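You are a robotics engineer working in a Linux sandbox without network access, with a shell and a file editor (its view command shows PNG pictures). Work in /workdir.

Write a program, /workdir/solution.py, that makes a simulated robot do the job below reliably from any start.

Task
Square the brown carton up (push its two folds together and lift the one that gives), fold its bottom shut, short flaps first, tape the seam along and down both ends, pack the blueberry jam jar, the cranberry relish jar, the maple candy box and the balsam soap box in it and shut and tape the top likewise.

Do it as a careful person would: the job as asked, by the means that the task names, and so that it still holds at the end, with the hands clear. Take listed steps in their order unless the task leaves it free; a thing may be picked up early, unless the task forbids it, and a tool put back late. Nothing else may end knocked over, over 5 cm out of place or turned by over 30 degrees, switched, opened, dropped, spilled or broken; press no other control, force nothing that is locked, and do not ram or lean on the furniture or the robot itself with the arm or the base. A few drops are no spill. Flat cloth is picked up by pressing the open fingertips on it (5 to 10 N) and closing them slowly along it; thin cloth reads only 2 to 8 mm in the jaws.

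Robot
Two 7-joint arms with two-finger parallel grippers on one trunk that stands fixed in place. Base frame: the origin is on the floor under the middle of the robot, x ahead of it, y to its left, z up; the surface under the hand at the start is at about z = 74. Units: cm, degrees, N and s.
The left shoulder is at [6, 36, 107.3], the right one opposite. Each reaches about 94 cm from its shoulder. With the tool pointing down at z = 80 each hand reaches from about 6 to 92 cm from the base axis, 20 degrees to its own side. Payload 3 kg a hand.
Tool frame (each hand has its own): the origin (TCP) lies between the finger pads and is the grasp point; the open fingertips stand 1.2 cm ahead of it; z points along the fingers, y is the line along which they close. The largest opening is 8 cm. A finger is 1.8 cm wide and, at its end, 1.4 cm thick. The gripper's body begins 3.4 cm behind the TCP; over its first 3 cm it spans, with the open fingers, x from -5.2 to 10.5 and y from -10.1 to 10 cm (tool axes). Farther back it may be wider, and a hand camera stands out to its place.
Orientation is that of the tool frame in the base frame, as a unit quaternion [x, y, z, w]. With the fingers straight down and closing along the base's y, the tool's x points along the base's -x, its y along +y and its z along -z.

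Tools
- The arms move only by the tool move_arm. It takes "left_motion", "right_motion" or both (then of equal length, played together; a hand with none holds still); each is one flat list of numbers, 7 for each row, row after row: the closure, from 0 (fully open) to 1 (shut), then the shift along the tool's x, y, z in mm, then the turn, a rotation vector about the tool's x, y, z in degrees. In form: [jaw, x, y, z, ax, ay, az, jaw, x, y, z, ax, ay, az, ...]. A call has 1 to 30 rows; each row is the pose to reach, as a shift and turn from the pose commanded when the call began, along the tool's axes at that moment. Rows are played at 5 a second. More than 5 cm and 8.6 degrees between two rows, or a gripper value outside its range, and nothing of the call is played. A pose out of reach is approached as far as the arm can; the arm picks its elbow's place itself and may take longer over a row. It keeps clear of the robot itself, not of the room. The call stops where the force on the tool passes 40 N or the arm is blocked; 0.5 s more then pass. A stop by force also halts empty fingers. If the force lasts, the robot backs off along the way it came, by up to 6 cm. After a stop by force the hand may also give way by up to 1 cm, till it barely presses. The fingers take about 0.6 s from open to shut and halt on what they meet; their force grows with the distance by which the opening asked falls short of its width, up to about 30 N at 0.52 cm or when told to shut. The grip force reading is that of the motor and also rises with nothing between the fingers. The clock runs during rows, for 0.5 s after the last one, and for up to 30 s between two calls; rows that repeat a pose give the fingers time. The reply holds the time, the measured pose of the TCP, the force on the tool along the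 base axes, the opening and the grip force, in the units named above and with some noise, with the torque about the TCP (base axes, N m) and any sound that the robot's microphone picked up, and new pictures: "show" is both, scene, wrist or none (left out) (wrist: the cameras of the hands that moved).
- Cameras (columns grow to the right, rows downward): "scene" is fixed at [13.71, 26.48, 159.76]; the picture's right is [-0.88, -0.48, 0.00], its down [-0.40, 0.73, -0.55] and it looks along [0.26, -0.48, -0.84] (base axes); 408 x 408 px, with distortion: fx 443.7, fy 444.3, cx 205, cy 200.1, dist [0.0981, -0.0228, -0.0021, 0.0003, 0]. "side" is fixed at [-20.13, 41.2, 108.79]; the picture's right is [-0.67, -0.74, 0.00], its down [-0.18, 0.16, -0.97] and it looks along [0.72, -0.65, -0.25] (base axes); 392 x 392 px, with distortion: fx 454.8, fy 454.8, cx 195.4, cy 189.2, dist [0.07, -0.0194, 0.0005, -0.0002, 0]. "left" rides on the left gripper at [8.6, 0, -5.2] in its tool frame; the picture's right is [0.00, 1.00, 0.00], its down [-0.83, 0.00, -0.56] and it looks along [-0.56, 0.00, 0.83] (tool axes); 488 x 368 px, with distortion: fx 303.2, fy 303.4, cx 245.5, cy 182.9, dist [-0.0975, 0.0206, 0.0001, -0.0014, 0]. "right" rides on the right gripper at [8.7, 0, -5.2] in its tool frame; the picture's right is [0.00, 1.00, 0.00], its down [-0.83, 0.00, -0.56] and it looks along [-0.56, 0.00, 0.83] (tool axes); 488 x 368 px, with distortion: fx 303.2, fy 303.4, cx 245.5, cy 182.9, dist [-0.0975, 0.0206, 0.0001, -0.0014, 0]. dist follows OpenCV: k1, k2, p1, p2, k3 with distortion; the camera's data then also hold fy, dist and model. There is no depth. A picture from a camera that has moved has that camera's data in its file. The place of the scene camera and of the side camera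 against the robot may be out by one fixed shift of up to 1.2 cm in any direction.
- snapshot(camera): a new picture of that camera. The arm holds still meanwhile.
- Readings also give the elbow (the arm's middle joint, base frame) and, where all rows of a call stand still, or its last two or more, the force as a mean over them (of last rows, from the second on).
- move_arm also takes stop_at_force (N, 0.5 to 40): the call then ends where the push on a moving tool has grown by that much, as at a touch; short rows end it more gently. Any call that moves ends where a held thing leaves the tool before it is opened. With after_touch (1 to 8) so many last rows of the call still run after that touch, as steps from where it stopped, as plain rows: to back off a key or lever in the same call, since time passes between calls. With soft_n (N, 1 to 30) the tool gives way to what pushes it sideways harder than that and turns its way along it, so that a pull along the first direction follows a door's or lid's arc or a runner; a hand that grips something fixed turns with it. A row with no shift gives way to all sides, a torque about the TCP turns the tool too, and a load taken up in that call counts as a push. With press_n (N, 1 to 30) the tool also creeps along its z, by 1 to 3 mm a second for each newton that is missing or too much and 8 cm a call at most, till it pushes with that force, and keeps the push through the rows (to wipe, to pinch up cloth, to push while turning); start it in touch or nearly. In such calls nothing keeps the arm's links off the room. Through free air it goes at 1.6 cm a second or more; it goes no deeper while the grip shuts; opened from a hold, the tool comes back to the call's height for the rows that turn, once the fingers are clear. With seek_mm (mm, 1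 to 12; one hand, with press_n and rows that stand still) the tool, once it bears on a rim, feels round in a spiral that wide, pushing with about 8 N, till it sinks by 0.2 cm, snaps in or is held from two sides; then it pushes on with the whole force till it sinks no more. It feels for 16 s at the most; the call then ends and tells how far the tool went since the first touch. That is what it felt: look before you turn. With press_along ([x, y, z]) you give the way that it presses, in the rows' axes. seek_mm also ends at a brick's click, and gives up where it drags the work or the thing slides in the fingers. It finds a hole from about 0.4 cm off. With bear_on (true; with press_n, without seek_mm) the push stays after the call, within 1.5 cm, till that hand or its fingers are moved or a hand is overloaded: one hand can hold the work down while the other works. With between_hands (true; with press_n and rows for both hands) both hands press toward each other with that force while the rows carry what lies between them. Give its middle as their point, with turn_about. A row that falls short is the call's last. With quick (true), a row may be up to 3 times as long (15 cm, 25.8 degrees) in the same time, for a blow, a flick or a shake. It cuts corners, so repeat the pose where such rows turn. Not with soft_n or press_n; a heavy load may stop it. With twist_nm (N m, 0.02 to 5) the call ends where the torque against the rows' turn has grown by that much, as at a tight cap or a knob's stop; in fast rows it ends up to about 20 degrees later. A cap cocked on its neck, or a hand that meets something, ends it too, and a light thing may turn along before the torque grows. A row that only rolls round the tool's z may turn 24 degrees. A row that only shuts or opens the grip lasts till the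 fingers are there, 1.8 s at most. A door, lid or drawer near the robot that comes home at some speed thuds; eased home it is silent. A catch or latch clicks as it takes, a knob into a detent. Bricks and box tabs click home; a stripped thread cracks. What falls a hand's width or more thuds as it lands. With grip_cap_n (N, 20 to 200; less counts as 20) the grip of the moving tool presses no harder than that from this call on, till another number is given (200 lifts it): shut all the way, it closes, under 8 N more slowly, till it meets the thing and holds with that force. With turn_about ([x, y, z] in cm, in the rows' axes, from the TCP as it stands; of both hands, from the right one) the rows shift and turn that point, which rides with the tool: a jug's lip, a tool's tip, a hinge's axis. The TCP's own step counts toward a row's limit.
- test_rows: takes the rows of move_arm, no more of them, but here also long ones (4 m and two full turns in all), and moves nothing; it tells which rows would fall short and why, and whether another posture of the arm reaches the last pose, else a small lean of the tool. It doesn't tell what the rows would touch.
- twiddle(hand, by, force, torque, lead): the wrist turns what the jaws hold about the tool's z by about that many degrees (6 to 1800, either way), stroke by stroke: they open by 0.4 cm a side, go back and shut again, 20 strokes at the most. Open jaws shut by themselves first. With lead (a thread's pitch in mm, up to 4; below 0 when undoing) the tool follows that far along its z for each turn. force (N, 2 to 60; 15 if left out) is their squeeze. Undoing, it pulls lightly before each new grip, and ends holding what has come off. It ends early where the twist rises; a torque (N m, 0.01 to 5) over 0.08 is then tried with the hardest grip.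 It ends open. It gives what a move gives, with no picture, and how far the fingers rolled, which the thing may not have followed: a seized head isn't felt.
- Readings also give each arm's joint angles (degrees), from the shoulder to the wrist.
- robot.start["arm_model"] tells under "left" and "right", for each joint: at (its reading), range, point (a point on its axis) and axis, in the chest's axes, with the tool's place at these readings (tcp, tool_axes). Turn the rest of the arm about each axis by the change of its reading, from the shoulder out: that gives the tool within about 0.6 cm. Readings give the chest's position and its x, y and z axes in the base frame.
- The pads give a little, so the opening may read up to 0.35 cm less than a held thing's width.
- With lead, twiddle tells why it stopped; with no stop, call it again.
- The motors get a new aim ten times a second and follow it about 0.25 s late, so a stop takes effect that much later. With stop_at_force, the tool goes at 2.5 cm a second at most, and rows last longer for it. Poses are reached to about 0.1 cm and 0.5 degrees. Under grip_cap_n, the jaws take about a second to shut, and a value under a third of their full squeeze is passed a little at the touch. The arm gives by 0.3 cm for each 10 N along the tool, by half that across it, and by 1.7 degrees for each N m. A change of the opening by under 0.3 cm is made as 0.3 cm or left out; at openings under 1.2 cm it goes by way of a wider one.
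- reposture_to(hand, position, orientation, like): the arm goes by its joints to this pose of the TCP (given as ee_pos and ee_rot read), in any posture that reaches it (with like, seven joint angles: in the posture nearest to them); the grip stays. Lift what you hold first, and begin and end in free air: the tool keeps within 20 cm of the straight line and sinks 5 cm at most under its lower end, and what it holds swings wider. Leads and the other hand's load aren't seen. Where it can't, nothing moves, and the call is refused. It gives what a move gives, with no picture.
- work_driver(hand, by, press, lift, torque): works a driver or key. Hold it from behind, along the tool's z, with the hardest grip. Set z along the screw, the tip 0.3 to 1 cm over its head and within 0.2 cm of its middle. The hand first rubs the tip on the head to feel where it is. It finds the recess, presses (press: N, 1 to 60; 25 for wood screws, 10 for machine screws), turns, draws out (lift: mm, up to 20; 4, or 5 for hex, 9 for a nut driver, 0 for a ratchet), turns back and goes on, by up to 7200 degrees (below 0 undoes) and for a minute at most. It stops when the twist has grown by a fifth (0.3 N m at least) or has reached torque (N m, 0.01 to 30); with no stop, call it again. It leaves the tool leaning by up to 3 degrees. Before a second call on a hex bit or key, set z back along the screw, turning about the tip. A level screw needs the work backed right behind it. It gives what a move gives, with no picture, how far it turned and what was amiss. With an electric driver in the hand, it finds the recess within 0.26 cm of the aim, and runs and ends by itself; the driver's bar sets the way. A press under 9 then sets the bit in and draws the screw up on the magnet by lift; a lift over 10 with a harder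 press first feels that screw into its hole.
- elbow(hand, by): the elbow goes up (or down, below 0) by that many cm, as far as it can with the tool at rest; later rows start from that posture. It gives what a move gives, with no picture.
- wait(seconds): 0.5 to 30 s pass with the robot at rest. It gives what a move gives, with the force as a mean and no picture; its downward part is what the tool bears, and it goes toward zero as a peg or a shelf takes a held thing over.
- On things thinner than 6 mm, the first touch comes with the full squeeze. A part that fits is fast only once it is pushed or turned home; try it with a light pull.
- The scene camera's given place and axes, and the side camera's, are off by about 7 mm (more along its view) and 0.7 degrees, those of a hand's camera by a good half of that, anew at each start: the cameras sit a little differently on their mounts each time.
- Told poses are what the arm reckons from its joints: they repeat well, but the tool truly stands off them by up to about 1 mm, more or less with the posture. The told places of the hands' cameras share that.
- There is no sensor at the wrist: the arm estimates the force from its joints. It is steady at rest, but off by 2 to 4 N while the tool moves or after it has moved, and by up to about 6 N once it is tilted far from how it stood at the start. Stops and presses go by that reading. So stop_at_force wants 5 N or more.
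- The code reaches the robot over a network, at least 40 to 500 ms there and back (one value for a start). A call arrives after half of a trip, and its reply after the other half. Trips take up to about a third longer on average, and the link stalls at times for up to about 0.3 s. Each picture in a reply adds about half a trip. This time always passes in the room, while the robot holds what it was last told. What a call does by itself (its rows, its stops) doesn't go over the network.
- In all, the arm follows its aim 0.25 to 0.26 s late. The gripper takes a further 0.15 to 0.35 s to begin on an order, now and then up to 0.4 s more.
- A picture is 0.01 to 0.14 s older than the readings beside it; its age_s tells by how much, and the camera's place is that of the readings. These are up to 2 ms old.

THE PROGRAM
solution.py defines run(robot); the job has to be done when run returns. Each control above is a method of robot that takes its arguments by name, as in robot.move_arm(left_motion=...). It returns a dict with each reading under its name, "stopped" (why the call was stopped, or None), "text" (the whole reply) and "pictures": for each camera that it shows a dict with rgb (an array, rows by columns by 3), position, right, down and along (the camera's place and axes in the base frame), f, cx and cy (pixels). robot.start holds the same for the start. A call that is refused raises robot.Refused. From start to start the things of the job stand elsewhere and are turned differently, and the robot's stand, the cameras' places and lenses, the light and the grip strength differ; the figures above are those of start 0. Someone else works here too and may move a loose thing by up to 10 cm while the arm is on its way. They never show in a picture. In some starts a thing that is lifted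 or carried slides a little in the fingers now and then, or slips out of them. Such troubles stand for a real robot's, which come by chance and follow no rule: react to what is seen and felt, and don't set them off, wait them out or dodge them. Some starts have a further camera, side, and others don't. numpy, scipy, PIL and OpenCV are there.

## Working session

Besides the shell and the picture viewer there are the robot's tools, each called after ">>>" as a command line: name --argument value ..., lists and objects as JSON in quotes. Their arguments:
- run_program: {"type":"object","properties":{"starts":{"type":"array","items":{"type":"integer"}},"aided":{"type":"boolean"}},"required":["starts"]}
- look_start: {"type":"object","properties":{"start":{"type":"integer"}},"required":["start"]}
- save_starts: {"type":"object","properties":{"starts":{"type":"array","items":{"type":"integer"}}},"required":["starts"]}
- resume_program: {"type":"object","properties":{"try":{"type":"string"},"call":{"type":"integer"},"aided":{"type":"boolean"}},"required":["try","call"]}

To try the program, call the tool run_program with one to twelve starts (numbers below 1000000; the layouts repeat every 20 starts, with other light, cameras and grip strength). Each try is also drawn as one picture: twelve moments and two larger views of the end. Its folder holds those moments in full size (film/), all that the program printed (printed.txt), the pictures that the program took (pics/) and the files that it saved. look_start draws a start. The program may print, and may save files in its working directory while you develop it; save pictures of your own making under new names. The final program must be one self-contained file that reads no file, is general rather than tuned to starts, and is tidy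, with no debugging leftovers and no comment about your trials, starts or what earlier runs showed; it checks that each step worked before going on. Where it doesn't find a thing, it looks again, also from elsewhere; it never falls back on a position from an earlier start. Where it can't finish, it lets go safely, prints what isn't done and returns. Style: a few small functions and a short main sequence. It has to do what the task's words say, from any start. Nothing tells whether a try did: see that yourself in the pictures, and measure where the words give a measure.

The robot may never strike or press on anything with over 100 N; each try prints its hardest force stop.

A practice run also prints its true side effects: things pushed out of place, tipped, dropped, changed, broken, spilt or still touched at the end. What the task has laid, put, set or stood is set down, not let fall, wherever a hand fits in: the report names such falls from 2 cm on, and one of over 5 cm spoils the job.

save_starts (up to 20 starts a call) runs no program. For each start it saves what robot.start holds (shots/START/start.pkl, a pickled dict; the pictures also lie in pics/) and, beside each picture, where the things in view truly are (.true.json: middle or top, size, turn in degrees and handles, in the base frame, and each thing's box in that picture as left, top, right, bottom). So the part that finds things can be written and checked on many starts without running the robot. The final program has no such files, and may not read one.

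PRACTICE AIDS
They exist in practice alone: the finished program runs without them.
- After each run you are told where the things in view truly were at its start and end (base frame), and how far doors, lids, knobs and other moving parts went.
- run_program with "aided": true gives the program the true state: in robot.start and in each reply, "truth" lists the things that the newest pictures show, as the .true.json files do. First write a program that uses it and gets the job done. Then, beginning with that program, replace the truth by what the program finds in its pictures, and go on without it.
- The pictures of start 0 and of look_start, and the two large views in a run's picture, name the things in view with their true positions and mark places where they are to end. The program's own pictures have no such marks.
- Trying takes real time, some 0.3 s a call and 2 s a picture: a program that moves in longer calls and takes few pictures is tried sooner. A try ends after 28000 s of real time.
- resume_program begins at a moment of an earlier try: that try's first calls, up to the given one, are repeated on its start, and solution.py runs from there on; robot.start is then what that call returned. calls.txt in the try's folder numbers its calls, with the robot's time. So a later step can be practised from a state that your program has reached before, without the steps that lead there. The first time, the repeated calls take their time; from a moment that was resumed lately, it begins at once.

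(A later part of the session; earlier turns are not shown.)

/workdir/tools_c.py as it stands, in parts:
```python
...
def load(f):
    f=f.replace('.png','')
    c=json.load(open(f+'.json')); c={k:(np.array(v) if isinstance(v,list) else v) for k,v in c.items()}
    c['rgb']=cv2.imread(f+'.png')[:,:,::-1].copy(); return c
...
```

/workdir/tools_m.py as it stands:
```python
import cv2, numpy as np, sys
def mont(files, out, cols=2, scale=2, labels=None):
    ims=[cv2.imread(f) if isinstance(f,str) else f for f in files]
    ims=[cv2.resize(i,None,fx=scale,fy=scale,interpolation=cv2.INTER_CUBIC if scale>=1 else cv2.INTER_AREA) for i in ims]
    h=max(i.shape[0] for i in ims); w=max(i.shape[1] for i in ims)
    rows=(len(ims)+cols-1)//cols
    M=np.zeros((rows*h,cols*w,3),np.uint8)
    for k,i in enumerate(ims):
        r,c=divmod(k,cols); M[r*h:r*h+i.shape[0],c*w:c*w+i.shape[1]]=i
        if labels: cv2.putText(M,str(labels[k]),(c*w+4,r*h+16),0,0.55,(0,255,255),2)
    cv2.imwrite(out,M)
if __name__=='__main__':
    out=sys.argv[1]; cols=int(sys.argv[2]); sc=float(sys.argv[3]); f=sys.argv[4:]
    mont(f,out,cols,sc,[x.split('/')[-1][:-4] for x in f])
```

>>> run_program --starts '[66,69,71,64]' --aided true

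```text
start 66: the program ran to its end; ended at 180 s after 82 calls; force stops 0; side effects: none; picture: runs/050_start66/film.png
truly, at the start (base frame, cm): brown carton middle [61.3, -20.5, 74.2], turned -106.0 degrees; blueberry jam jar middle [73.5, 4.1, 76.8], turned 84.0 degrees; brown carton inside top [56.5, -19.1, 81.8], turned -106.0 degrees; cranberry relish jar middle [73.7, 13.9, 76.8], turned -109.0 degrees; maple candy box middle [60.0, 3.6, 75.5], turned 170.0 degrees; balsam soap box middle [55.7, 18.0, 75.5], turned 60.0 degrees; brown carton back bottom flap middle [48.2, -32.4, 75.1], turned to 0.0 degrees (shut 90.0, open 0.0); brown carton front bottom flap middle [52.3, -17.9, 74.2], turned to 0.0 degrees (shut 90.0, open 0.0); brown carton left bottom flap middle [53.6, -14.7, 74.8], turned to 0.0 degrees (shut 90.0, open 0.0); brown carton back wall middle [57.2, -34.9, 75.1], turned to 178.0 degrees (shut 90.0, open 0.0); brown carton right bottom flap middle [47.6, -35.8, 74.4], turned to -0.0 degrees (shut 90.0, open 0.0); brown carton left wall middle [62.3, -17.1, 74.8], turned to 2.0 degrees (shut 90.0, open 0.0); brown carton right wall middle [56.3, -38.3, 74.4], turned to 2.0 degrees (shut 90.0, open 0.0); brown carton back top flap middle [66.3, -37.5, 75.1], turned to 0.0 degrees (shut 90.0, open 0.0); brown carton front top flap middle [70.3, -23.0, 74.2], turned to 0.0 degrees (shut 90.0, open 0.0); brown carton left top flap middle [70.9, -19.5, 74.8], turned to 0.0 degrees (shut 90.0, open 0.0)
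truly, at the end (base frame, cm): brown carton middle [55.2, -9.8, 74.2], turned -96.0 degrees; blueberry jam jar middle [73.5, 4.1, 76.8], turned 84.0 degrees; brown carton inside top [50.3, -9.3, 81.8], turned -96.0 degrees; cranberry relish jar middle [73.7, 13.9, 76.8], turned -109.0 degrees; maple candy box middle [68.0, 24.8, 75.5], turned 169.0 degrees; balsam soap box middle [55.7, 18.0, 75.5], turned 60.0 degrees; red tape gun middle [65.4, -55.4, 76.9], turned 10.0 degrees; brown carton left bottom flap middle [46.8, -3.8, 79.0], turned to 0.3 degrees (shut 90.0, open 0.0); brown carton left wall middle [55.7, -4.6, 79.1], turned to 37.1 degrees (shut 90.0, open 0.0); brown carton right wall middle [53.5, -26.8, 78.8], turned to 37.1 degrees (shut 90.0, open 0.0); brown carton right bottom flap middle [44.5, -25.8, 78.7], turned to 0.0 degrees (shut 90.0, open 0.0); brown carton back wall middle [54.0, -21.6, 83.6], turned to 142.9 degrees (shut 90.0, open 0.0); brown carton back bottom flap middle [44.7, -20.7, 83.6], turned to 0.0 degrees (shut 90.0, open 0.0)
truly, parts that move: brown carton back bottom flap turns from 90 (shut) to 0 (open) degrees: 0 at the start, 0 to 0 on the way, 0 at the end; brown carton front bottom flap turns from 90 (shut) to 0 (open) degrees: 0 at the start, 0 to 0.6 on the way, 0.6 at the end; brown carton left bottom flap turns from 90 (shut) to 0 (open) degrees: 0 at the start, 0 to 0.3 on the way, 0.3 at the end; brown carton back wall turns from 90 (shut) to 0 (open) degrees: 178 at the start, 85 to 178 on the way, 142.9 at the end; brown carton right bottom flap turns from 90 (shut) to 0 (open) degrees: -0 at the start, -0 to -0 on the way, 0 at the end; brown carton left wall turns from 90 (shut) to 0 (open) degrees: 2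 at the start, 2 to 95 on the way, 37.1 at the end; brown carton right wall turns from 90 (shut) to 0 (open) degrees: 2 at the start, 2 to 95 on the way, 37.1 at the end; brown carton back top flap turns from 90 (shut) to 0 (open) degrees: 0 at the start, 0 to 0.5 on the way, 0.5 at the end
STOP 1 the flat carton is not in sight

start 69: the program ran to its end; ended at 371 s after 162 calls; force stops 1, the hardest at 74 N; side effects: gift carton back bottom is still touched; gift carton front bottom is still touched; picture: runs/050_start69/film.png
truly, at the start (base frame, cm): brown carton middle [38.8, -10.1, 74.2], turned -11.0 degrees; blueberry jam jar middle [50.5, 13.7, 76.8], turned -41.0 degrees; brown carton inside top [37.9, -15.0, 81.8], turned -11.0 degrees; cranberry relish jar middle [53.7, 30.1, 76.8], turned 58.0 degrees; maple candy box middle [32.8, 12.5, 75.5], turned 161.0 degrees; balsam soap box middle [39.4, 24.3, 75.5], turned -111.0 degrees; carton leaflet middle [77.7, -10.6, 87.3], turned -97.0 degrees; brown carton right bottom flap middle [55.2, -22.5, 74.4], turned to -0.0 degrees (shut 90.0, open 0.0); brown carton back bottom flap middle [51.7, -22.2, 75.1], turned to 0.0 degrees (shut 90.0, open 0.0); brown carton right wall middle [57.0, -13.7, 74.4], turned to 2.0 degrees (shut 90.0, open 0.0); brown carton back wall middle [53.5, -13.0, 75.1], turned to 178.0 degrees (shut 90.0, open 0.0); red tape gun middle [45.2, -37.3, 76.9], turned 14.0 degrees; brown carton right top flap middle [58.7, -4.9, 74.4], turned to -0.0 degrees (shut 90.0, open 0.0); brown carton back top flap middle [55.4, -3.8, 75.1], turned to 0.0 degrees (shut 90.0, open 0.0); brown carton front bottom flap middle [37.0, -19.3, 74.2], turned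 to 0.0 degrees (shut 90.0, open 0.0); brown carton left bottom flap middle [33.6, -18.2, 74.8], turned to 0.0 degrees (shut 90.0, open 0.0)
truly, at the end (base frame, cm): brown carton middle [35.0, -13.3, 87.1], turned -105.0 degrees; blueberry jam jar middle [52.4, 20.2, 76.8], turned -43.0 degrees; brown carton inside top [42.4, -15.3, 92.1], turned -105.0 degrees; cranberry relish jar middle [53.7, 30.1, 76.8], turned 58.0 degrees; maple candy box middle [46.1, 39.1, 75.5], turned 161.0 degrees; balsam soap box middle [39.4, 24.3, 75.5], turned -111.0 degrees; brown carton front bottom flap middle [38.6, -14.2, 93.6], turned to 76.1 degrees (shut 90.0, open 0.0); brown carton right bottom flap middle [40.5, -22.6, 92.4], turned to 89.3 degrees (shut 90.0, open 0.0); brown carton back bottom flap middle [46.1, -16.6, 93.3], turned to 81.5 degrees (shut 90.0, open 0.0); brown carton left bottom flap middle [44.3, -8.3, 92.0], turned to 94.7 degrees (shut 90.0, open 0.0); brown carton back wall middle [49.8, -17.6, 87.1], turned to 91.1 degrees (shut 90.0, open 0.0); brown carton left wall middle [45.4, -4.6, 87.1], turned to 88.9 degrees (shut 90.0, open 0.0); brown carton front top flap middle [35.1, -13.3, 77.8], turned to 1.5 degrees (shut 90.0, open 0.0); brown carton right top flap middle [39.4, -26.2, 78.2], turned to 0.0 degrees (shut 90.0, open 0.0); brown carton back top flap middle [49.7, -17.6, 77.8], turned to 1.2 degrees (shut 90.0, open 0.0); brown carton left top flap middle [45.4, -4.7, 78.2], turned to 0.5 degrees (shut 90.0, open 0.0)
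truly, parts that move: brown carton right bottom flap turns from 90 (shut) to 0 (open) degrees: -0 at the start, -0.5 to 146.2 on the way, 89.3 at the end; brown carton back bottom flap turns from 90 (shut) to 0 (open) degrees: 0 at the start, 0 to 90.4 on the way, 81.5 at the end; brown carton right wall turns from 90 (shut) to 0 (open) degrees: 2 at the start, 2 to 135 on the way, 92.4 at the end; brown carton back wall turns from 90 (shut) to 0 (open) degrees: 178 at the start, 45 to 178 on the way, 91.1 at the end; brown carton right top flap turns from 90 (shut) to 0 (open) degrees: -0 at the start, -0 to -0 on the way, 0 at the end; brown carton back top flap turns from 90 (shut) to 0 (open) degrees: 0 at the start, 0 to 1.5 on the way, 1.2 at the end; brown carton front bottom flap turns from 90 (shut) to 0 (open) degrees: 0 at the start, 0 to 90.4 on the way, 76.1 at the end; brown carton left bottom flap turns from 90 (shut) to 0 (open) degrees: 0 at the start, -0.9 to 155.7 on the way, 94.7 at the end
STOP 4 stopped in row 10 (left hand): the force on the tool passed its limit at 74 N (the readings are from after the stop) (hand on the other arm); the comm

start 71: the program ran to its end; ended at 848 s after 327 calls; force stops 0; side effects: maple candy box was let fall 3 cm into its place; picture: runs/050_start71/film.png
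truly, at the start (base frame, cm): brown carton middle [48.0, -4.0, 74.2], turned -90.0 degrees; blueberry jam jar middle [52.2, 15.1, 76.8], turned 102.0 degrees; brown carton inside top [43.0, -4.0, 81.8], turned -90.0 degrees; cranberry relish jar middle [53.1, 24.0, 76.8], turned -40.0 degrees; maple candy box middle [36.0, 18.7, 75.5], turned 67.0 degrees; balsam soap box middle [43.7, 29.7, 75.5], turned -169.0 degrees; brown carton left wall middle [48.0, -0.5, 74.8], turned to 2.0 degrees (shut 90.0, open 0.0); brown carton left top flap middle [57.0, -0.5, 74.8], turned to 0.0 degrees (shut 90.0, open 0.0); brown carton left bottom flap middle [39.0, -0.5, 74.8], turned to 0.0 degrees (shut 90.0, open 0.0); brown carton front top flap middle [57.4, -4.0, 74.2], turned to 0.0 degrees (shut 90.0, open 0.0); brown carton front bottom flap middle [38.6, -4.0, 74.2], turned to 0.0 degrees (shut 90.0, open 0.0); brown carton back wall middle [48.0, -19.0, 75.1], turned to 178.0 degrees (shut 90.0, open 0.0); brown carton back top flap middle [57.4, -19.0, 75.1], turned to 0.0 degrees (shut 90.0, open 0.0); brown carton back bottom flap middle [38.6, -19.0, 75.1], turned to 0.0 degrees (shut 90.0, open 0.0); brown carton right wall middle [48.0, -22.5, 74.4], turned to 2.0 degrees (shut 90.0, open 0.0); brown carton right top flap middle [57.0, -22.5, 74.4], turned to -0.0 degrees (shut 90.0, open 0.0)
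truly, at the end (base frame, cm): brown carton middle [54.5, -24.1, 79.7], turned -115.0 degrees; blueberry jam jar middle [44.9, -19.5, 77.1], turned -161.0 degrees; brown carton inside top [47.5, -20.9, 74.8], turned -115.0 degrees; cranberry relish jar middle [50.8, -22.6, 77.1], turned -130.0 degrees; maple candy box middle [45.6, -27.2, 76.2], turned 164.0 degrees; balsam soap box middle [52.0, -15.2, 76.2], turned 148.0 degrees; brown carton right top flap middle [41.4, -33.9, 86.5], turned to -66.0 degrees (shut 90.0, open 0.0); red tape gun middle [54.4, -46.1, 76.9], turned 10.0 degrees; brown carton front top flap middle [54.6, -24.1, 89.1], turned to -0.7 degrees (shut 90.0, open 0.0); brown carton right wall middle [43.0, -30.8, 79.7], turned to 92.3 degrees (shut 90.0, open 0.0); brown carton left top flap middle [50.6, -13.8, 85.6], turned to 79.3 degrees (shut 90.0, open 0.0); brown carton back top flap middle [38.8, -16.3, 88.4], turned to -35.3 degrees (shut 90.0, open 0.0); brown carton left wall middle [52.3, -10.5, 79.7], turned to 92.3 degrees (shut 90.0, open 0.0)
truly, parts that move: brown carton left wall turns from 90 (shut) to 0 (open) degrees: 2 at the start, 2 to 135 on the way, 92.3 at the end; brown carton left top flap turns from 90 (shut) to 0 (open) degrees: 0 at the start, -158.7 to 141.4 on the way, 79.3 at the end; brown carton left bottom flap turns from 90 (shut) to 0 (open) degrees: 0 at the start, 0 to 154.9 on the way, 89.7 at the end; brown carton front top flap turns from 90 (shut) to 0 (open) degrees: 0 at the start, -162.1 to 27.1 on the way, -0.7 at the end; brown carton front bottom flap turns from 90 (shut) to 0 (open) degrees: 0 at the start, 0 to 90.4 on the way, 90 at the end; brown carton back wall turns from 90 (shut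) to 0 (open) degrees: 178 at the start, 45 to 178 on the way, 87.7 at the end; brown carton back top flap turns from 90 (shut) to 0 (open) degrees: 0 at the start, -162.8 to 1.6 on the way, -35.3 at the end; brown carton back bottom flap turns from 90 (shut) to 0 (open) degrees: 0 at the start, 0 to 90.4 on the way, 90 at the end
the maple candy box slipped out of the fingers; it is taken up again
STOP 8 the long flaps catch on the short ones

start 64: the program ran to its end; ended at 647 s after 284 calls; force stops 0; side effects: balsam soap box was let fall 3 cm into its place; picture: runs/050_start64/film.png
truly, at the start (base frame, cm): brown carton middle [40.5, -11.3, 74.2], turned -101.0 degrees; blueberry jam jar middle [51.6, 14.1, 76.8], turned 64.0 degrees; brown carton inside top [35.6, -10.3, 81.8], turned -101.0 degrees; cranberry relish jar middle [51.6, 25.6, 76.8], turned -179.0 degrees; maple candy box middle [40.8, 9.9, 75.5], turned 135.0 degrees; balsam soap box middle [36.6, 19.6, 75.5], turned -4.0 degrees; carton leaflet middle [72.4, -17.2, 87.3], turned -97.0 degrees; brown carton front top flap middle [49.7, -13.0, 74.2], turned to 0.0 degrees (shut 90.0, open 0.0); brown carton left top flap middle [50.0, -9.5, 74.8], turned to 0.0 degrees (shut 90.0, open 0.0); brown carton back top flap middle [46.9, -27.7, 75.1], turned to 0.0 degrees (shut 90.0, open 0.0); brown carton right top flap middle [45.9, -31.1, 74.4], turned to -0.0 degrees (shut 90.0, open 0.0); brown carton left wall middle [41.1, -7.8, 74.8], turned to 2.0 degrees (shut 90.0, open 0.0); brown carton back wall middle [37.7, -26.0, 75.1], turned to 178.0 degrees (shut 90.0, open 0.0); brown carton right wall middle [37.0, -29.5, 74.4], turned to 2.0 degrees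 (shut 90.0, open 0.0); brown carton left bottom flap middle [32.3, -6.1, 74.8], turned to 0.0 degrees (shut 90.0, open 0.0); brown carton front bottom flap middle [31.3, -9.5, 74.2], turned to 0.0 degrees (shut 90.0, open 0.0)
truly, at the end (base frame, cm): brown carton middle [50.6, -24.7, 79.7], turned -105.0 degrees; blueberry jam jar middle [39.7, -21.6, 77.2], turned 173.0 degrees; brown carton inside top [43.2, -22.8, 74.8], turned -105.0 degrees; cranberry relish jar middle [46.0, -23.4, 77.2], turned 99.0 degrees; maple candy box middle [41.5, -28.8, 76.2], turned 173.0 degrees; balsam soap box middle [46.8, -15.9, 76.2], turned -19.0 degrees; red tape gun middle [42.3, -55.1, 76.9], turned 13.0 degrees; brown carton right top flap middle [41.6, -29.7, 84.7], turned to 92.6 degrees (shut 90.0, open 0.0); brown carton right wall middle [40.4, -33.3, 79.7], turned to 92.3 degrees (shut 90.0, open 0.0); brown carton front top flap middle [54.3, -25.7, 85.6], turned to -85.4 degrees (shut 90.0, open 0.0); brown carton right bottom flap middle [41.6, -29.7, 74.5], turned to 89.8 degrees (shut 90.0, open 0.0); brown carton left top flap middle [45.0, -15.3, 85.1], turned to 87.2 degrees (shut 90.0, open 0.0)
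truly, parts that move: brown carton front top flap turns from 90 (shut) to 0 (open) degrees: 0 at the start, -163.3 to 1.1 on the way, -85.4 at the end; brown carton left top flap turns from 90 (shut) to 0 (open) degrees: 0 at the start, -159 to 149.3 on the way, 87.2 at the end; brown carton back top flap turns from 90 (shut) to 0 (open) degrees: 0 at the start, -161.6 to 1.6 on the way, -84.6 at the end; brown carton right top flap turns from 90 (shut) to 0 (open) degrees: -0 at the start, -160.4 to 155.2 on the way, 92.6 at the end; brown carton left wall turns from 90 (shut) to 0 (open) degrees: 2 at the start, 2 to 135 on the way, 92.3 at the end; brown carton back wall turns from 90 (shut) to 0 (open) degrees: 178 at the start, 45 to 178 on the way, 87.7 at the end; brown carton right wall turns from 90 (shut) to 0 (open) degrees: 2 at the start, 2 to 135 on the way, 92.3 at the end; brown carton left bottom flap turns from 90 (shut) to 0 (open) degrees: 0 at the start, -0.2 to 150.2 on the way, 89.8 at the end
STOP 8 stopped in row 12 (right hand): the arm was blocked; the commanded pose is now the measured one
```

```bash
cd /workdir && for s in 66 69; do echo == $s; cat runs/050_start$s/log.txt; done
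```

```text
== 66
#17 KEEP 0 t=30
edge 41.5 work [ 50.5  -31.19 -90.     0.  ] {'left': array([0.1 , 0.41, 0.  ]), 'right': array([-0.41, -0.1 ,  0.  ])}
#26 took maple candy box [ 60.02   3.67 -10.48] ([59.9, 3.4, 77.4], 169.0, 0) o 4.9
    ~27 t=54.2 maple can rel [-0.06  0.03  1.48] z 84 tilt 0 o 4.9 g 18.3 F [ 1.4  0.  -0.7] T [-0.03 -0.02  0.26]
#36 sheet [ 61.78 -20.44] -105.0 0.57 ([61.3, -20.5, 74.2], -106.0, 0)
#46 sheet [ 55.45 -13.76] -95.8 0.52 ([55.0, -14.0, 74.2], -96.0, 0)
#64 locate None 0.41 bawa=143 tilt 0 ([50.3, -9.3, 81.8], -96.0)
STOP the flat carton is not in sight ['run:1190', 'square_up:729', 'bring_sheet:666', 'g:1161', 'view_sheet:644']
#78 END t=172 | l [ 46.  22. 110.] F[ 1.  0. -0.] o7.8 [21, -23, -2, 138, -1, 65, 20] | r [ 61.1 -44.  112.8] F[-0. -1. -0.] o8.0 [5, 9, -14, 97, 0, 89, -9]
== 69
#17 KEEP 0 t=26
edge 21.5 work [  42.5   -13.27 -112.      0.  ] {'left': array([ 0.38, -0.01,  0.  ]), 'right': array([-0.34, -0.36,  0.  ])}
#26 took tape gun [ 45.41 -37.29  15.16] ([45.1, -37.3, 78.7], 15.0, 3) o 2.2
    ~27 t=45.7 tape gun rel [-4.05  1.82  1.14] z 84 tilt 2 o 2.2 g 23.2 F [-0.2 -0.8 -5.4] T [-0.15  0.17  0.17]
#41 took blueberry jam jar [50.62 13.63 -5.98] ([50.6, 13.6, 78.9], -42.0, 0) o 4.99
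    ~42 t=77.0 blueberry rel [-1.   -0.    2.82] z 87 tilt 0 o 4.99 g 17.7 F [ 0.3 -1.9 -3.5] T [0.39 0.14 0.04]
#54 took maple candy box [ 32.86  12.55 341.41] ([32.9, 12.7, 77.5], 161.0, 0) o 4.9
    ~55 t=100.8 maple can rel [-0.01 -0.01  1.42] z 84 tilt 0 o 4.9 g 17.8 F [ 0.8 -0.2 -1.1] T [-0.11  0.32  0.28]
#64 sheet [38.91 -9.99] -9.8 0.55 ([38.8, -10.1, 74.2], -11.0, 0)
#74 sheet [ 38.89 -11.12] -41.8 0.57 ([38.5, -10.5, 74.2], -41.0, 0)
#84 sheet [44.09 -9.84] -76.2 0.59 ([44.0, -9.3, 74.2], -76.0, 0)
#94 sheet [ 46.98 -10.35] -95.7 0.6 ([47.0, -9.8, 74.2], -95.0, 0)
#108 locate [ 46.8  -11.52 -95.78   0.  ] 0.7 bawa=95 tilt 0 ([42.1, -9.8, 81.8], -96.0)
#108 KEEP 1 t=230
#120 locate [ 45.27 -11.47 -84.62  -8.06] 0.68 bawa=102 tilt 90 ([45.0, -9.8, 92.1], -84.0)
#120 KEEP 2 t=261
#130 locate [  42.74  -13.07 -109.22   -1.38] 0.67 bawa=92 tilt 90 ([42.2, -13.0, 92.1], -110.0)
#130 KEEP 3 t=280
#137 short bawa=91 lebo=95 ribo=89 tilt 90 ([42.2, -12.9, 92.1], -110.0)
#143 long True [ 0.2  1.1 33.6]
#145 locate [  43.31  -13.82 -104.01    0.  ] 0.66 babo=90 bawa=88 frbo=90 lebo=95 ribo=90 tilt 90 ([42.7, -14.0, 92.1], -105.0)
#152 took tape gun [ 53.05 -51.97  15.63] ([52.7, -52.2, 78.8], 16.0, 1) o 2.2
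    ~153 t=348.9 tape gun rel [-4.04  1.74  1.21] z 103 tilt 2 o 2.2 g 22.8 F [-0.8 -0.1 -3.3] T [0.06 0.23 0.  ]
  !156 move_arm in ['roll', 'carry'] the right upper arm leant on something, up to 25 N / stopped in row 10 (left hand): the force on the tool passed its limit at 74 N (the readings are from after the stop) (hand on the other arm)
  !157 wait in ['carry', 'wait'] the right upper arm leant on something, up to 34 N / hardest press of base, trunk or arm so far: 33 N
STOP stopped in row 10 (left hand): the force on the tool passed its limit at 74 N (the readings are from after the stop) (hand on the other arm); the commanded pose is now the measured one ['run:1190', 'seal_bottom:970', 'seal:958', 'again:549', 'lay_tape:913', 'roll:907', 'carry:542']
#157 END t=363 | l [ 39.9 -18.3  94.4] F[ 0.  1. 16.] o8.0 [12, 26, 45, 120, -123, 22, 117] | r [ 49.5  11.2 103.8] F[-3. -1. -6.] o2.2 [25, 69, 20, 33, 42, 131, 89]
  !158 move_arm in ['let_go', 'carry'] the right upper arm leant on something, up to 33 N / hardest press of base, trunk or arm so far: 33 N / stopped in row 1 (right hand): the arm was blocked (upper arm on the other arm)
  !159 wait in ['carry', 'wait'] the right upper arm leant on something, up to 7 N / hardest press of base, trunk or arm so far: 33 N
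  !160 move_arm in ['run', 'let_go'] the right upper arm leant on something, up to 16 N / hardest press of base, trunk or arm so far: 33 N / stopped in row 1 (left hand): the arm was blocked (hand on the other arm)
  !161 move_arm in ['run', 'let_go'] left hand out of reach, : row 5 (row 5: the arm would meet the other arm; short by 1.4 cm and 0.0 degrees) / the right upper arm leant on something, up to 17 N / hardest press of base, trunk or arm so far: 33 N / stopped in row 6 
  !162 move_arm in ['let_go', 'rest'] left hand out of reach, : row 1 (row 1: the arm would meet the other arm; short by 3.6 cm and 0.0 degrees) / hardest press of base, trunk or arm so far: 33 N
    ~162 t=370.8 tape gun rel [-4.9   2.06  1.25] z 105 tilt 91 o 7.96 g 0.2 F [-2.2 -3.  -1.5] T [ 0.01  0.26 -0.19]
```

```bash
cd /workdir && for s in 71 64; do echo == $s; cat runs/050_start$s/log.txt; done
```

```text
== 71
#17 KEEP 0 t=26
edge 26.5 work [  44.    -20.48 -112.      0.  ] {'left': array([-0.15, -0.07,  0.  ]), 'right': array([-0.26, -0.23,  0.  ])}
#26 took tape gun [ 49.44 -44.45  10.26] ([49.5, -44.5, 78.9], 10.0, 0) o 2.2
    ~27 t=46.4 tape gun rel [-4.56  1.81  0.96] z 84 tilt 0 o 2.2 g 31.0 F [-0.2 -1.3 -3.6] T [-0.05  0.25  0.14]
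#34 sheet [47.99 -4.12] -90.1 0.87 ([48.0, -4.0, 74.2], -90.0, 0)
#43 took blueberry jam jar [  52.22   15.05 -407.55] ([52.2, 15.1, 78.8], 102.0, 0) o 4.98
    ~44 t=79.5 blueberry rel [-0.73  0.02  3.18] z 87 tilt 1 o 4.96 g 17.0 F [ 0.1 -0.6 -2.3] T [-0.1   0.04  0.07]
  !47 move_arm in ['set_down', 'carry'] stopped in row 6 (left hand): the force on the tool changed by as much as was asked
#60 sheet [46.86 -9.6 ] -95.9 0.87 ([46.9, -9.5, 74.2], -96.0, 0)
#74 locate [ 46.57 -11.22 -95.75   0.  ] 0.97 bawa=94 tilt 0 ([41.7, -9.6, 81.8], -96.0)
#74 KEEP 1 t=163
#86 locate [ 46.35 -10.92 -83.99  -9.69] 0.84 bawa=101 tilt 90 ([46.2, -9.6, 92.1], -84.0)
#86 KEEP 2 t=193
#96 locate [  43.95  -20.39 -111.44   -0.05] 0.97 bawa=90 tilt 90 ([43.8, -20.4, 92.1], -112.0)
#96 KEEP 3 t=212
#103 short bawa=91 lebo=94 ribo=90 tilt 90 ([43.8, -20.4, 92.1], -112.0)
#109 long True [-1.6  1.7 25.5]
#111 locate [  43.94  -20.36 -107.8     0.  ] 0.59 babo=90 bawa=88 frbo=90 lebo=94 ribo=90 tilt 90 ([43.8, -20.7, 92.1], -109.0)
#118 took tape gun [ 53.02 -50.94  10.6 ] ([52.9, -51.0, 78.8], 11.0, 0) o 2.2
    ~119 t=282.5 tape gun rel [-4.47  1.77  1.06] z 103 tilt 0 o 2.2 g 31.5 F [-1.  -0.4 -3.3] T [-0.11  0.3  -0.01]
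    ~129 t=323.4 tape gun rel [-4.67  1.36  1.03] z 105 tilt 90 o 2.31 g 30.3 F [ 5.8 -2.7 -8.2] T [0.18 0.95 0.79]
    ~130 t=326.7 tape gun rel [-4.84  0.86  0.98] z 100 tilt 90 o 2.51 g 30.9 F [ 2.3 -5.2 -8. ] T [0.24 0.79 1.16]
  !131 move_arm in ['roll', 'carry'] heard: snap
    ~132 t=333.1 tape gun rel [-4.89  1.65  1.07] z 115 tilt 89 o 2.21 g 31.4 F [ 4.1  0.  -8.5] T [0.4  0.63 0.4 ]
#143 locate [  43.93  -20.32 -107.8     0.  ] 0.93 babo=90 bawa=88 frbo=90 lebo=94 ribo=91 tilt 90 ([43.8, -20.7, 92.1], -109.0)
    contrast [0.39 0.42 0.43 0.45 0.45 0.45 0.44 0.42 0.42 0.42 0.41]
    contrast [0.41 0.39 0.38 0.39]
    contrast [0.4  0.39 0.38 0.37]
#149 KEEP 4 t=368
#151 locate [  43.93  -20.33 -107.95    0.  ] 0.93 babo=90 bawa=88 frbo=90 lebo=94 ribo=91 tilt 90 ([43.8, -20.7, 92.1], -109.0)
#168 locate [  43.99  -20.35 -107.23    0.  ] 0.98 babo=90 bawa=88 frbo=90 lebo=91 ribo=90 tilt 90 ([43.8, -20.6, 74.8], -107.0)
#168 KEEP 5 t=416
#183 locate [  44.29  -20.44 -107.51    0.  ] 0.64 babo=90 bato=-86 bawa=88 frbo=90 frto=-86 lebo=91 leto=-84 ribo=90 rito=-84 tilt 90 ([43.9, -20.5, 74.8], -107.0)
#183 KEEP 6 t=454
#192 took blueberry jam jar [  59.07   14.91 -529.37] ([59.1, 14.9, 78.9], 101.0, 0) o 4.98
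    ~193 t=478.9 blueberry rel [-0.97  0.04  2.79] z 95 tilt 0 o 4.98 g 18.2 F [-1.8  0.4 -1.3] T [-0.09 -0.15  0.09]
  !195 move_arm in ['set_down', 'carry'] stopped in row 6 (left hand): the force on the tool changed by as much as was asked
#200 packed blueberry jam jar ([41.3, -19.4, 77.2], -154.0, 0)
#204 locate [  44.31  -20.41 -107.53    0.  ] 0.63 babo=90 bato=-86 bawa=88 frbo=90 frto=-86 lebo=91 leto=-84 ribo=90 rito=-84 tilt 90 ([43.9, -20.5, 74.8], -107.0)
#213 took cranberry relish jar [  53.12   23.95 -145.56] ([53.0, 24.0, 78.8], -40.0, 0) o 5.01
    ~214 t=523.2 cranberry rel [-0.83 -0.04  2.91] z 95 tilt 0 o 5.01 g 17.8 F [ 0.5  1.  -2.6] T [-0.19 -0.15 -0.09]
#221 packed cranberry relish jar ([47.5, -21.4, 77.2], -124.0, 0)
#225 locate [  44.31  -20.43 -107.5     0.  ] 0.64 babo=90 bato=-86 bawa=88 frbo=90 frto=-86 lebo=91 leto=-84 ribo=90 rito=-84 tilt 90 ([43.9, -20.5, 74.8], -107.0)
#234 took maple candy box [  36.03   18.69 -113.11] ([36.1, 18.7, 77.5], 67.0, 0) o 4.91
  !235 move_arm in ['put_in', 'carry'] stopped in row 4 (left hand): the held thing left the tool
    ~235 t=563.7 maple can rel [-3.61  0.   11.69] z 87 tilt 0 o 2.53 g 0.2 F [-0.4  0.2 -1. ] T [-0.07 -0.1   0.14]
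#246 took maple candy box [  36.08   18.75 -113.37] ([36.1, 18.8, 77.5], 65.0, 0) o 4.94
    ~247 t=593.2 maple can rel [2.26 0.1  3.27] z 95 tilt 37 o 4.94 g 17.9 F [-0.1  1.  -0.8] T [ 0.35 -0.22  0.11]
  !250 move_arm in ['set_down', 'carry'] stopped in row 6 (left hand): the force on the tool changed by as much as was asked
    ~252 t=601.5 maple can rel [1.47 0.63 6.11] z 82 tilt 0 o 5.73 g 0.0 F [ 0.3 -0.8  2.9] T [0.12 0.06 0.07]
#255 packed maple candy box ([42.9, -26.9, 76.2], 170.0, 0)
#259 locate [  44.32  -20.45 -107.51    0.  ] 0.62 babo=90 bato=-86 bawa=88 frbo=90 frto=-86 lebo=91 leto=-84 ribo=90 rito=-84 tilt 90 ([43.9, -20.5, 74.8], -107.0)
#268 took balsam soap box [43.76 29.67 11.13] ([43.7, 29.8, 77.5], -168.0, 0) o 4.77
    ~269 t=639.5 balsam so rel [ 1.81 -0.01  2.99] z 95 tilt 20 o 4.77 g 18.6 F [-0.1  1.3 -0.1] T [ 0.09 -0.37  0.03]
  !272 move_arm in ['set_down', 'carry'] stopped in row 6 (left hand): the force on the tool changed by as much as was asked
    ~274 t=649.7 balsam so rel [ 0.91 -0.62  6.12] z 82 tilt 0 o 5.77 g 0.0 F [ 0.5 -0.3  2.2] T [ 0.26 -0.04 -0.09]
#277 packed balsam soap box ([47.9, -14.4, 76.2], 155.0, 0)
#281 locate [  44.3   -20.42 -107.63    0.  ] 0.61 babo=90 bato=-86 bawa=88 frbo=90 frto=-86 lebo=90 leto=-84 ribo=90 rito=-84 tilt 90 ([43.9, -20.5, 74.8], -107.0)
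#281 KEEP 7 t=661
#292 short babo=90 bato=-86 bawa=88 frbo=90 frto=-85 lebo=90 leto=77 ribo=90 rito=-66 tilt 90 ([44.4, -19.1, 74.8], -106.0)
  !295 move_arm in ['fold_long', 'sweep'] stopped in row 29 (left hand): the force on the tool changed by as much as was asked
#299 long False [-0.3 -0.6  0.6]
#304 short babo=90 bato=-28 bawa=88 frbo=90 frto=-7 lebo=90 leto=79 ribo=90 rito=-66 tilt 90 ([45.2, -19.6, 74.8], -104.0)
  !307 move_arm in ['fold_long', 'sweep'] stopped in row 29 (left hand): the force on the tool changed by as much as was asked
#311 long False [-1.5 -0.7  1.2]
#316 short babo=90 bato=-45 bawa=88 frbo=90 lebo=90 leto=79 ribo=90 rito=-66 tilt 90 ([47.5, -20.9, 74.8], -115.0)
  !319 move_arm in ['fold_long', 'sweep'] stopped in row 23 (left hand): the force on the tool changed by as much as was asked
#323 long False [-0.2  0.6  0.6]
STOP the long flaps catch on the short ones ['run:1190', 'seal_top:1085', 'seal:954']
#323 END t=842 | l [ 46.  22. 110.] F[-0.  1.  1.] o8.0 [21, -23, -2, 138, 0, 65, 20] | r [ 46. -56. 110.] F[ 2.  1. -1.] o8.0 [-1, -20, -24, 134, -9, 65, -19]
== 64
#17 KEEP 0 t=22
edge 21.5 work [  42.5   -25.17 -112.      0.  ] {'left': array([-0.21,  0.26,  0.  ]), 'right': array([-0.12,  0.12,  0.  ])}
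#26 took blueberry jam jar [  51.48   14.08 -270.63] ([51.6, 14.2, 78.9], 64.0, 0) o 5.0
    ~27 t=40.2 blueberry rel [-0.79  0.05  2.82] z 87 tilt 0 o 5.0 g 17.2 F [ 0.   0.1 -3.1] T [-0.07 -0.08  0.07]
#39 took maple candy box [ 40.69   9.87 314.48] ([40.8, 9.9, 77.5], 135.0, 0) o 4.87
    ~40 t=62.5 maple can rel [0.08 0.05 1.37] z 84 tilt 0 o 4.87 g 20.0 F [ 1.2  0.7 -2.1] T [ 0.14 -0.14  0.04]
#49 sheet [ 40.25 -11.34] -100.9 0.77 ([40.5, -11.3, 74.2], -101.0, 0)
#59 sheet [46.36 -7.9 ] -95.0 0.78 ([46.6, -7.9, 74.2], -95.0, 0)
#73 locate [ 46.03  -9.18 -94.88   0.  ] 0.68 bawa=94 tilt 0 ([41.5, -7.8, 81.8], -95.0)
#73 KEEP 1 t=147
#85 locate [ 44.95  -8.81 -82.04 -11.19] 0.67 bawa=102 tilt 90 ([45.0, -7.4, 92.1], -82.0)
#85 KEEP 2 t=175
#95 locate [  42.53  -25.05 -111.29   -0.49] 0.81 bawa=90 tilt 90 ([42.6, -25.1, 92.1], -112.0)
#95 KEEP 3 t=195
#102 short bawa=91 lebo=91 ribo=91 tilt 90 ([42.6, -24.9, 92.1], -112.0)
#108 long True [ 1.5  0.5 19.1]
#110 locate [  42.55  -24.98 -107.65    0.  ] 0.58 babo=90 bawa=88 frbo=90 lebo=91 ribo=91 tilt 90 ([42.5, -25.4, 92.1], -108.0)
#117 took tape gun [ 42.22 -49.23  12.35] ([42.5, -49.3, 79.0], 12.0, 0) o 2.21
    ~118 t=260.1 tape gun rel [-4.51  1.71  0.91] z 103 tilt 0 o 2.21 g 43.0 F [-1.  -1.4 -6.1] T [-0.12  0.08  0.06]
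  !130 move_arm in ['roll', 'carry'] heard: snap
#142 locate [  43.21  -23.1  -105.12    0.  ] 0.93 babo=90 bawa=88 frbo=90 lebo=91 ribo=91 tilt 90 ([43.2, -23.5, 92.1], -106.0)
    contrast [0.46 0.45 0.41 0.34 0.31 0.33 0.36 0.33 0.35 0.37 0.37]
    contrast [0.17 0.14 0.13 0.13]
    contrast [0.35 0.34 0.32 0.33]
#148 KEEP 4 t=342
#150 locate [  43.21  -23.18 -105.02    0.  ] 0.93 babo=90 bawa=88 frbo=90 lebo=91 ribo=91 tilt 90 ([43.2, -23.5, 92.1], -106.0)
#167 locate [  43.01  -23.17 -104.6     0.  ] 0.98 babo=90 bawa=88 frbo=90 lebo=90 ribo=90 tilt 90 ([43.0, -23.5, 74.8], -104.0)
#167 KEEP 5 t=388
#182 locate [  42.71  -22.75 -104.58    0.  ] 0.55 babo=90 bato=-85 bawa=88 frbo=90 frto=-86 lebo=90 leto=-83 ribo=90 rito=-84 tilt 90 ([43.0, -23.3, 74.8], -105.0)
#182 KEEP 6 t=423
#191 took blueberry jam jar [  59.02   13.92 -392.41] ([59.1, 14.0, 78.9], 64.0, 0) o 5.0
    ~192 t=446.6 blueberry rel [-0.94  0.01  2.83] z 95 tilt 1 o 5.0 g 17.0 F [ 0.5  1.3 -1. ] T [ 0.14  0.08 -0.01]
#198 packed blueberry jam jar ([39.5, -22.0, 77.2], 172.0, 0)
#202 locate [  42.68  -22.62 -104.48    0.  ] 0.53 babo=90 bato=-85 bawa=88 frbo=90 frto=-86 lebo=90 leto=-83 ribo=90 rito=-84 tilt 90 ([43.0, -23.3, 74.8], -105.0)
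#211 took cranberry relish jar [51.58 25.57 -3.22] ([51.6, 25.7, 78.8], -179.0, 0) o 5.0
    ~212 t=486.1 cranberry rel [-0.87 -0.02  2.85] z 95 tilt 0 o 5.0 g 17.3 F [ 0.8  1.2 -1. ] T [-0.25 -0.07  0.1 ]
#219 packed cranberry relish jar ([45.8, -23.3, 77.2], 100.0, 0)
#223 locate [  42.67  -22.68 -104.56    0.  ] 0.55 babo=90 bato=-85 bawa=88 frbo=90 frto=-86 lebo=90 leto=-83 ribo=90 rito=-84 tilt 90 ([43.0, -23.3, 74.8], -105.0)
#232 took maple candy box [ 63.97  24.04 314.9 ] ([63.9, 24.1, 77.4], 134.0, 0) o 4.87
    ~233 t=527.4 maple can rel [2.31 0.15 3.31] z 95 tilt 33 o 4.87 g 20.1 F [1.9 1.8 0.8] T [ 0.29  0.   -0.06]
  !236 move_arm in ['set_down', 'carry'] stopped in row 6 (left hand): the force on the tool changed by as much as was asked
    ~238 t=536.4 maple can rel [1.65 0.63 5.76] z 82 tilt 0 o 5.78 g 0.1 F [0.8 0.5 2. ] T [ 0.    0.04 -0.03]
#241 packed maple candy box ([41.4, -29.2, 76.2], 172.0, 0)
#245 locate [  42.73  -22.68 -104.53    0.  ] 0.55 babo=90 bato=-85 bawa=88 frbo=90 frto=-86 lebo=90 leto=-83 ribo=90 rito=-84 tilt 90 ([43.0, -23.3, 74.8], -105.0)
#254 took balsam soap box [36.51 19.68 -3.9 ] ([36.6, 19.7, 77.5], -3.0, 0) o 4.79
    ~255 t=573.3 balsam so rel [ 1.65 -0.01  2.9 ] z 95 tilt 23 o 4.79 g 17.8 F [-1.   1.7 -0.9] T [ 0.16 -0.2  -0.  ]
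  !258 move_arm in ['set_down', 'carry'] stopped in row 5 (left hand): the force on the tool changed by as much as was asked
    ~260 t=582.8 balsam so rel [0.09 0.01 6.22] z 82 tilt 0 o 5.78 g 0.0 F [-0.9 -0.1  3.8] T [ 0.27 -0.06 -0.02]
#263 packed balsam soap box ([46.7, -16.2, 76.2], -19.0, 0)
#267 locate [  42.71  -22.56 -104.2     0.  ] 0.53 babo=90 bato=-85 bawa=88 frbo=90 frto=-86 lebo=90 leto=-83 ribo=90 rito=-84 tilt 90 ([43.0, -23.3, 74.8], -105.0)
#267 KEEP 7 t=593
#278 short babo=90 bato=-85 bawa=88 frbo=90 frto=-85 lebo=90 leto=87 ribo=90 rito=93 tilt 90 ([43.2, -22.8, 74.8], -105.0)
  !280 move_arm in ['seal', 'fold_long'] the right wrist leant on something, up to 15 N / stopped in row 12 (right hand): the arm was blocked
STOP stopped in row 12 (right hand): the arm was blocked; the commanded pose is now the measured one ['run:1190', 'seal_top:1085', 'seal:951', 'g:1161', 'fold_long:883', 'both:278', 'move:271']
#280 END t=639 | l [ 26.4 -16.4  85.1] F[ 0. -0. -0.] o8.0 [64, 21, 6, 129, -63, 28, 111] | r [ 59.1 -29.   86.4] F[-0.  2.  2.] o8.0 [12, 37, -10, 96, 16, 87, 10]
```

View /workdir/runs/050_start66/film.png

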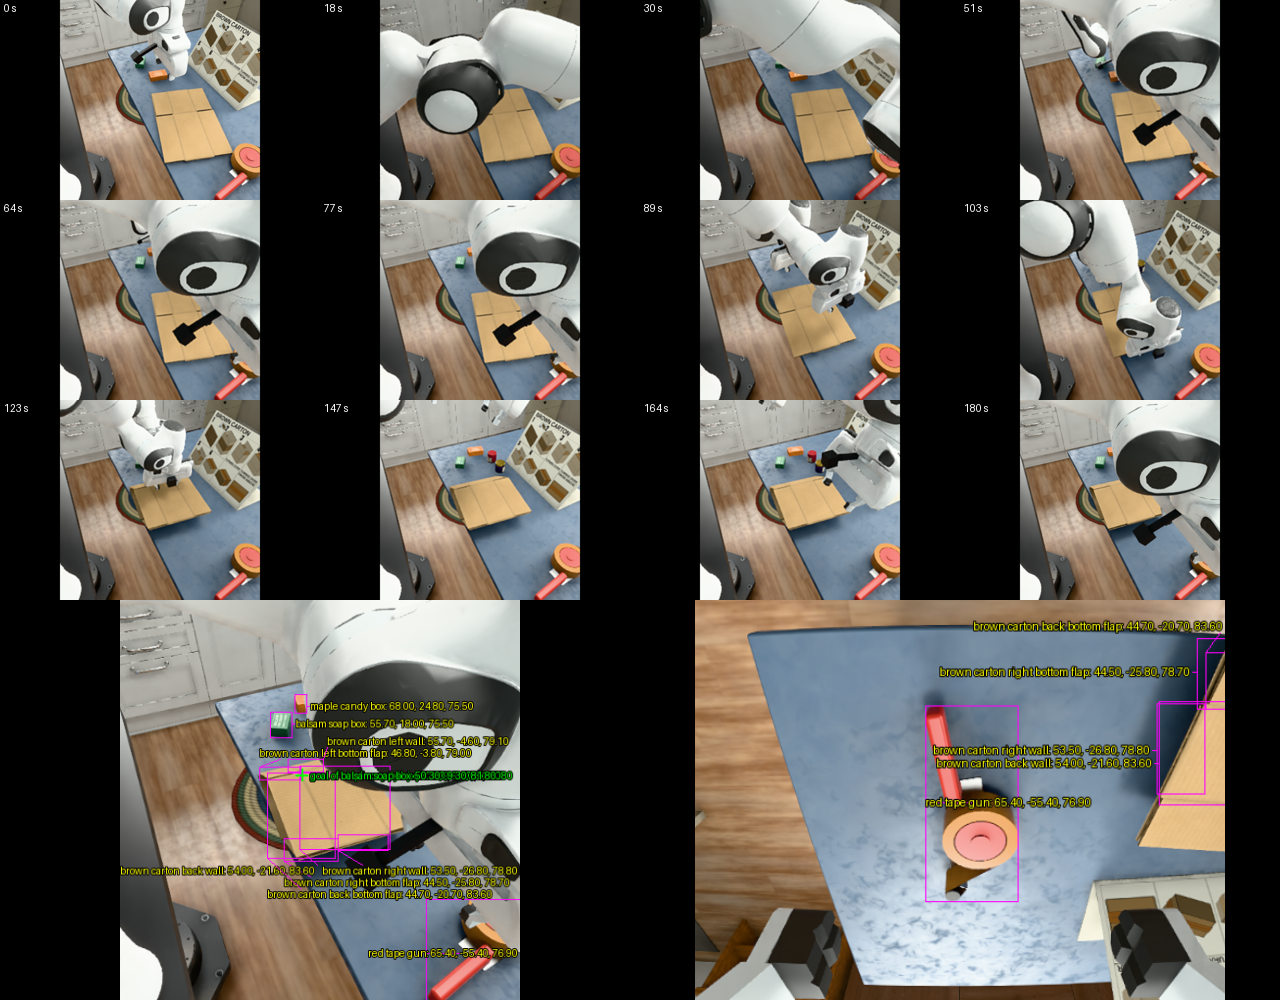

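View /workdir/runs/050_start64/film.png

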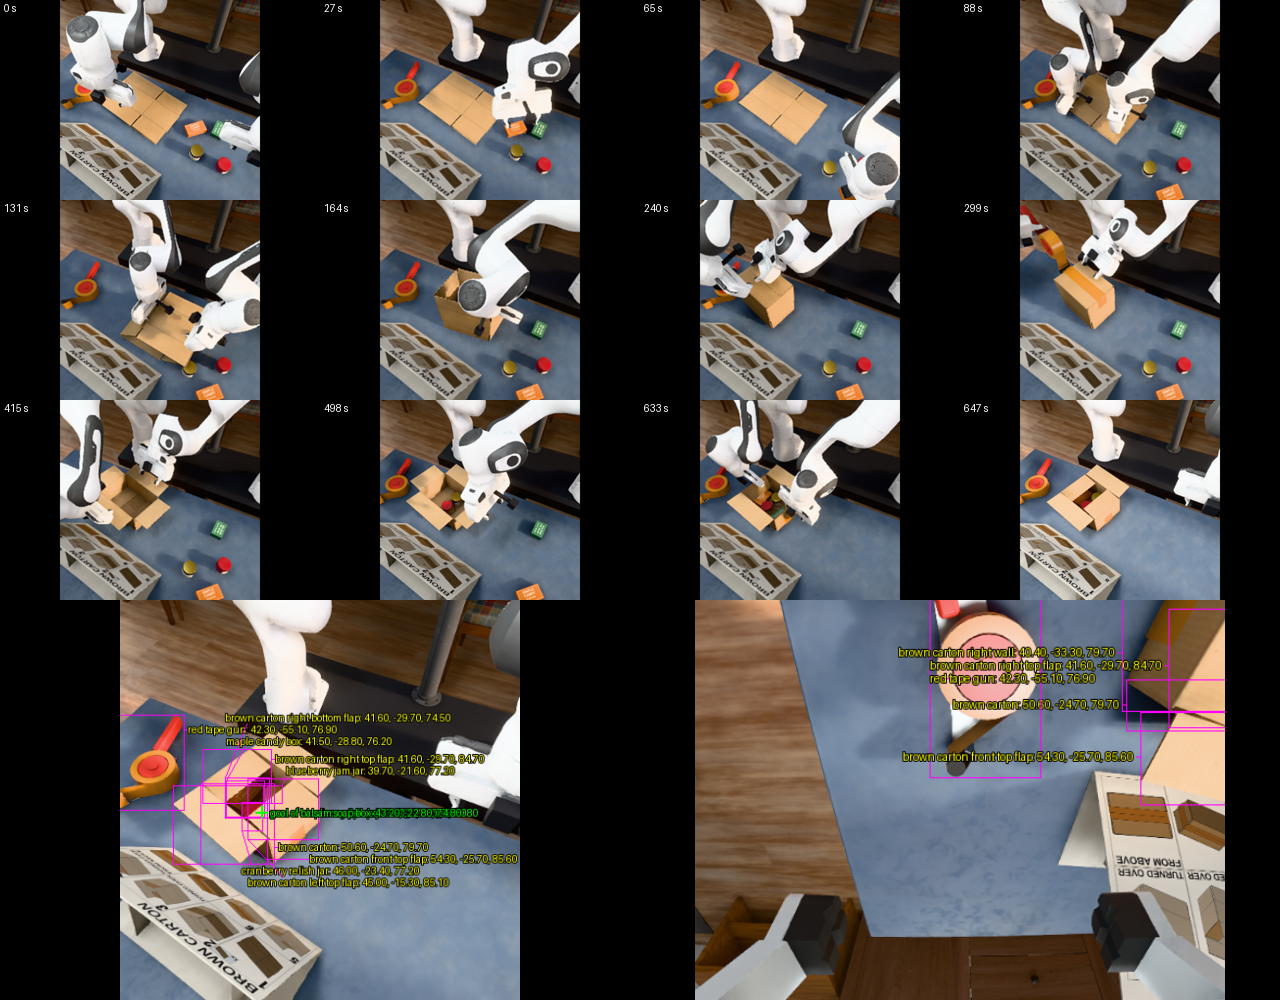

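```bash
cd /workdir && ls runs/050_start71 runs/050_start71/film shots | head -80; sed -n 280,294p runs/050_start71/calls.txt | cut -c1-250
```

```text
runs/050_start71:
calls.txt
film
film.png
keep_0.txt
keep_1.txt
keep_2.txt
keep_3.txt
keep_4.txt
keep_5.txt
keep_6.txt
keep_7.txt
log.txt
pics
printed.txt
solution.py

runs/050_start71/film:
00_0s.png
01_37s.png
02_74s.png
03_113s.png
04_163s.png
05_241s.png
06_365s.png
07_492s.png
08_607s.png
09_702s.png
10_764s.png
11_848s.png

shots:
0
1
10
11
12
13
14
15
16
17
18
19
2
3
4
5
6
7
8
9
280 661.2 s move_arm
281 661.4 s snapshot
282 662.7 s move_arm
283 664.6 s reposture_to
284 668.1 s move_arm
285 674.0 s move_arm
286 676.1 s move_arm
287 677.3 s move_arm
288 679.1 s move_arm
289 683.9 s move_arm
290 701.5 s wait
291 703.2 s move_arm
292 705.1 s move_arm
293 705.3 s snapshot
294 708.8 s move_arm
```

```bash
cd /workdir && ls runs/050_start71/pics | grep png | tail -12; python3 tools_m.py tmp/a.png 3 1 runs/050_start71/film/08_607s.png runs/050_start71/film/09_702s.png $(ls runs/050_start71/pics/*.png | tail -5 | head -4); python3 - <<'EOF'
import json,glob
for k in range(20):
    d={}
    for f in glob.glob(f'shots/{k}/pics/*.true.json'):
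        j=json.load(open(f))
        for t in (j if isinstance(j,list) else j.get('things',j)):
            d[t['name']]=t
    g=d.get('red tape gun'); l=d.get('carton leaflet'); c=d.get('brown carton')
    print(k, g and (g['centre'],g['yaw']), l and l['centre'], c and (c['centre'][:2],c['yaw']))
EOF
```

```text
274_left.png
285_left.png
287_left.png
300_scene.png
304_right.png
308_left.png
310_left.png
323_scene.png
327_right.png
340_scene.png
353_scene.png
366_scene.png
0 None [77.0, -26.5, 87.3] ([43.0, -19.0], -90.0)
1 ([47.3, -52.2, 76.9], 12.0) [82.2, -12.3, 87.3] None
2 ([43.6, -54.6, 76.9], 22.0) [74.6, -19.8, 87.3] ([39.1, -18.5], -86.0)
3 ([42.7, -59.9, 76.9], 25.0) [74.0, -33.3, 87.3] None
4 None [72.4, -17.2, 87.3] ([40.5, -11.3], -101.0)
5 None [74.6, -16.4, 87.3] ([44.5, -11.2], -97.0)
6 None None ([61.3, -20.5], -106.0)
7 None [77.0, -21.6, 87.3] ([42.2, -9.6], -81.0)
8 ([48.0, -50.4, 76.9], 24.0) [82.2, -13.7, 87.3] ([41.9, -14.9], -80.0)
9 ([45.2, -37.3, 76.9], 14.0) [77.7, -10.6, 87.3] ([38.8, -10.1], -11.0)
10 None [77.0, -21.5, 87.3] ([43.0, -14.0], -90.0)
11 None [82.0, -11.5, 87.3] ([48.0, -4.0], -90.0)
12 None [78.5, -17.0, 87.3] ([48.3, -18.5], -91.0)
13 ([46.7, -63.8, 76.9], 19.0) None ([41.9, -29.7], -62.0)
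14 None None ([47.6, -17.6], -94.0)
15 None None ([48.3, -14.9], -69.0)
16 None [82.0, -26.5, 87.3] ([44.4, -17.5], -93.0)
17 None None ([50.9, -10.3], -104.0)
18 ([44.5, -54.5, 76.9], 10.0) [77.0, -21.5, 87.3] ([43.0, -14.0], -90.0)
19 ([52.5, -60.6, 76.9], 2.0) None ([54.5, -25.5], -100.0)
```

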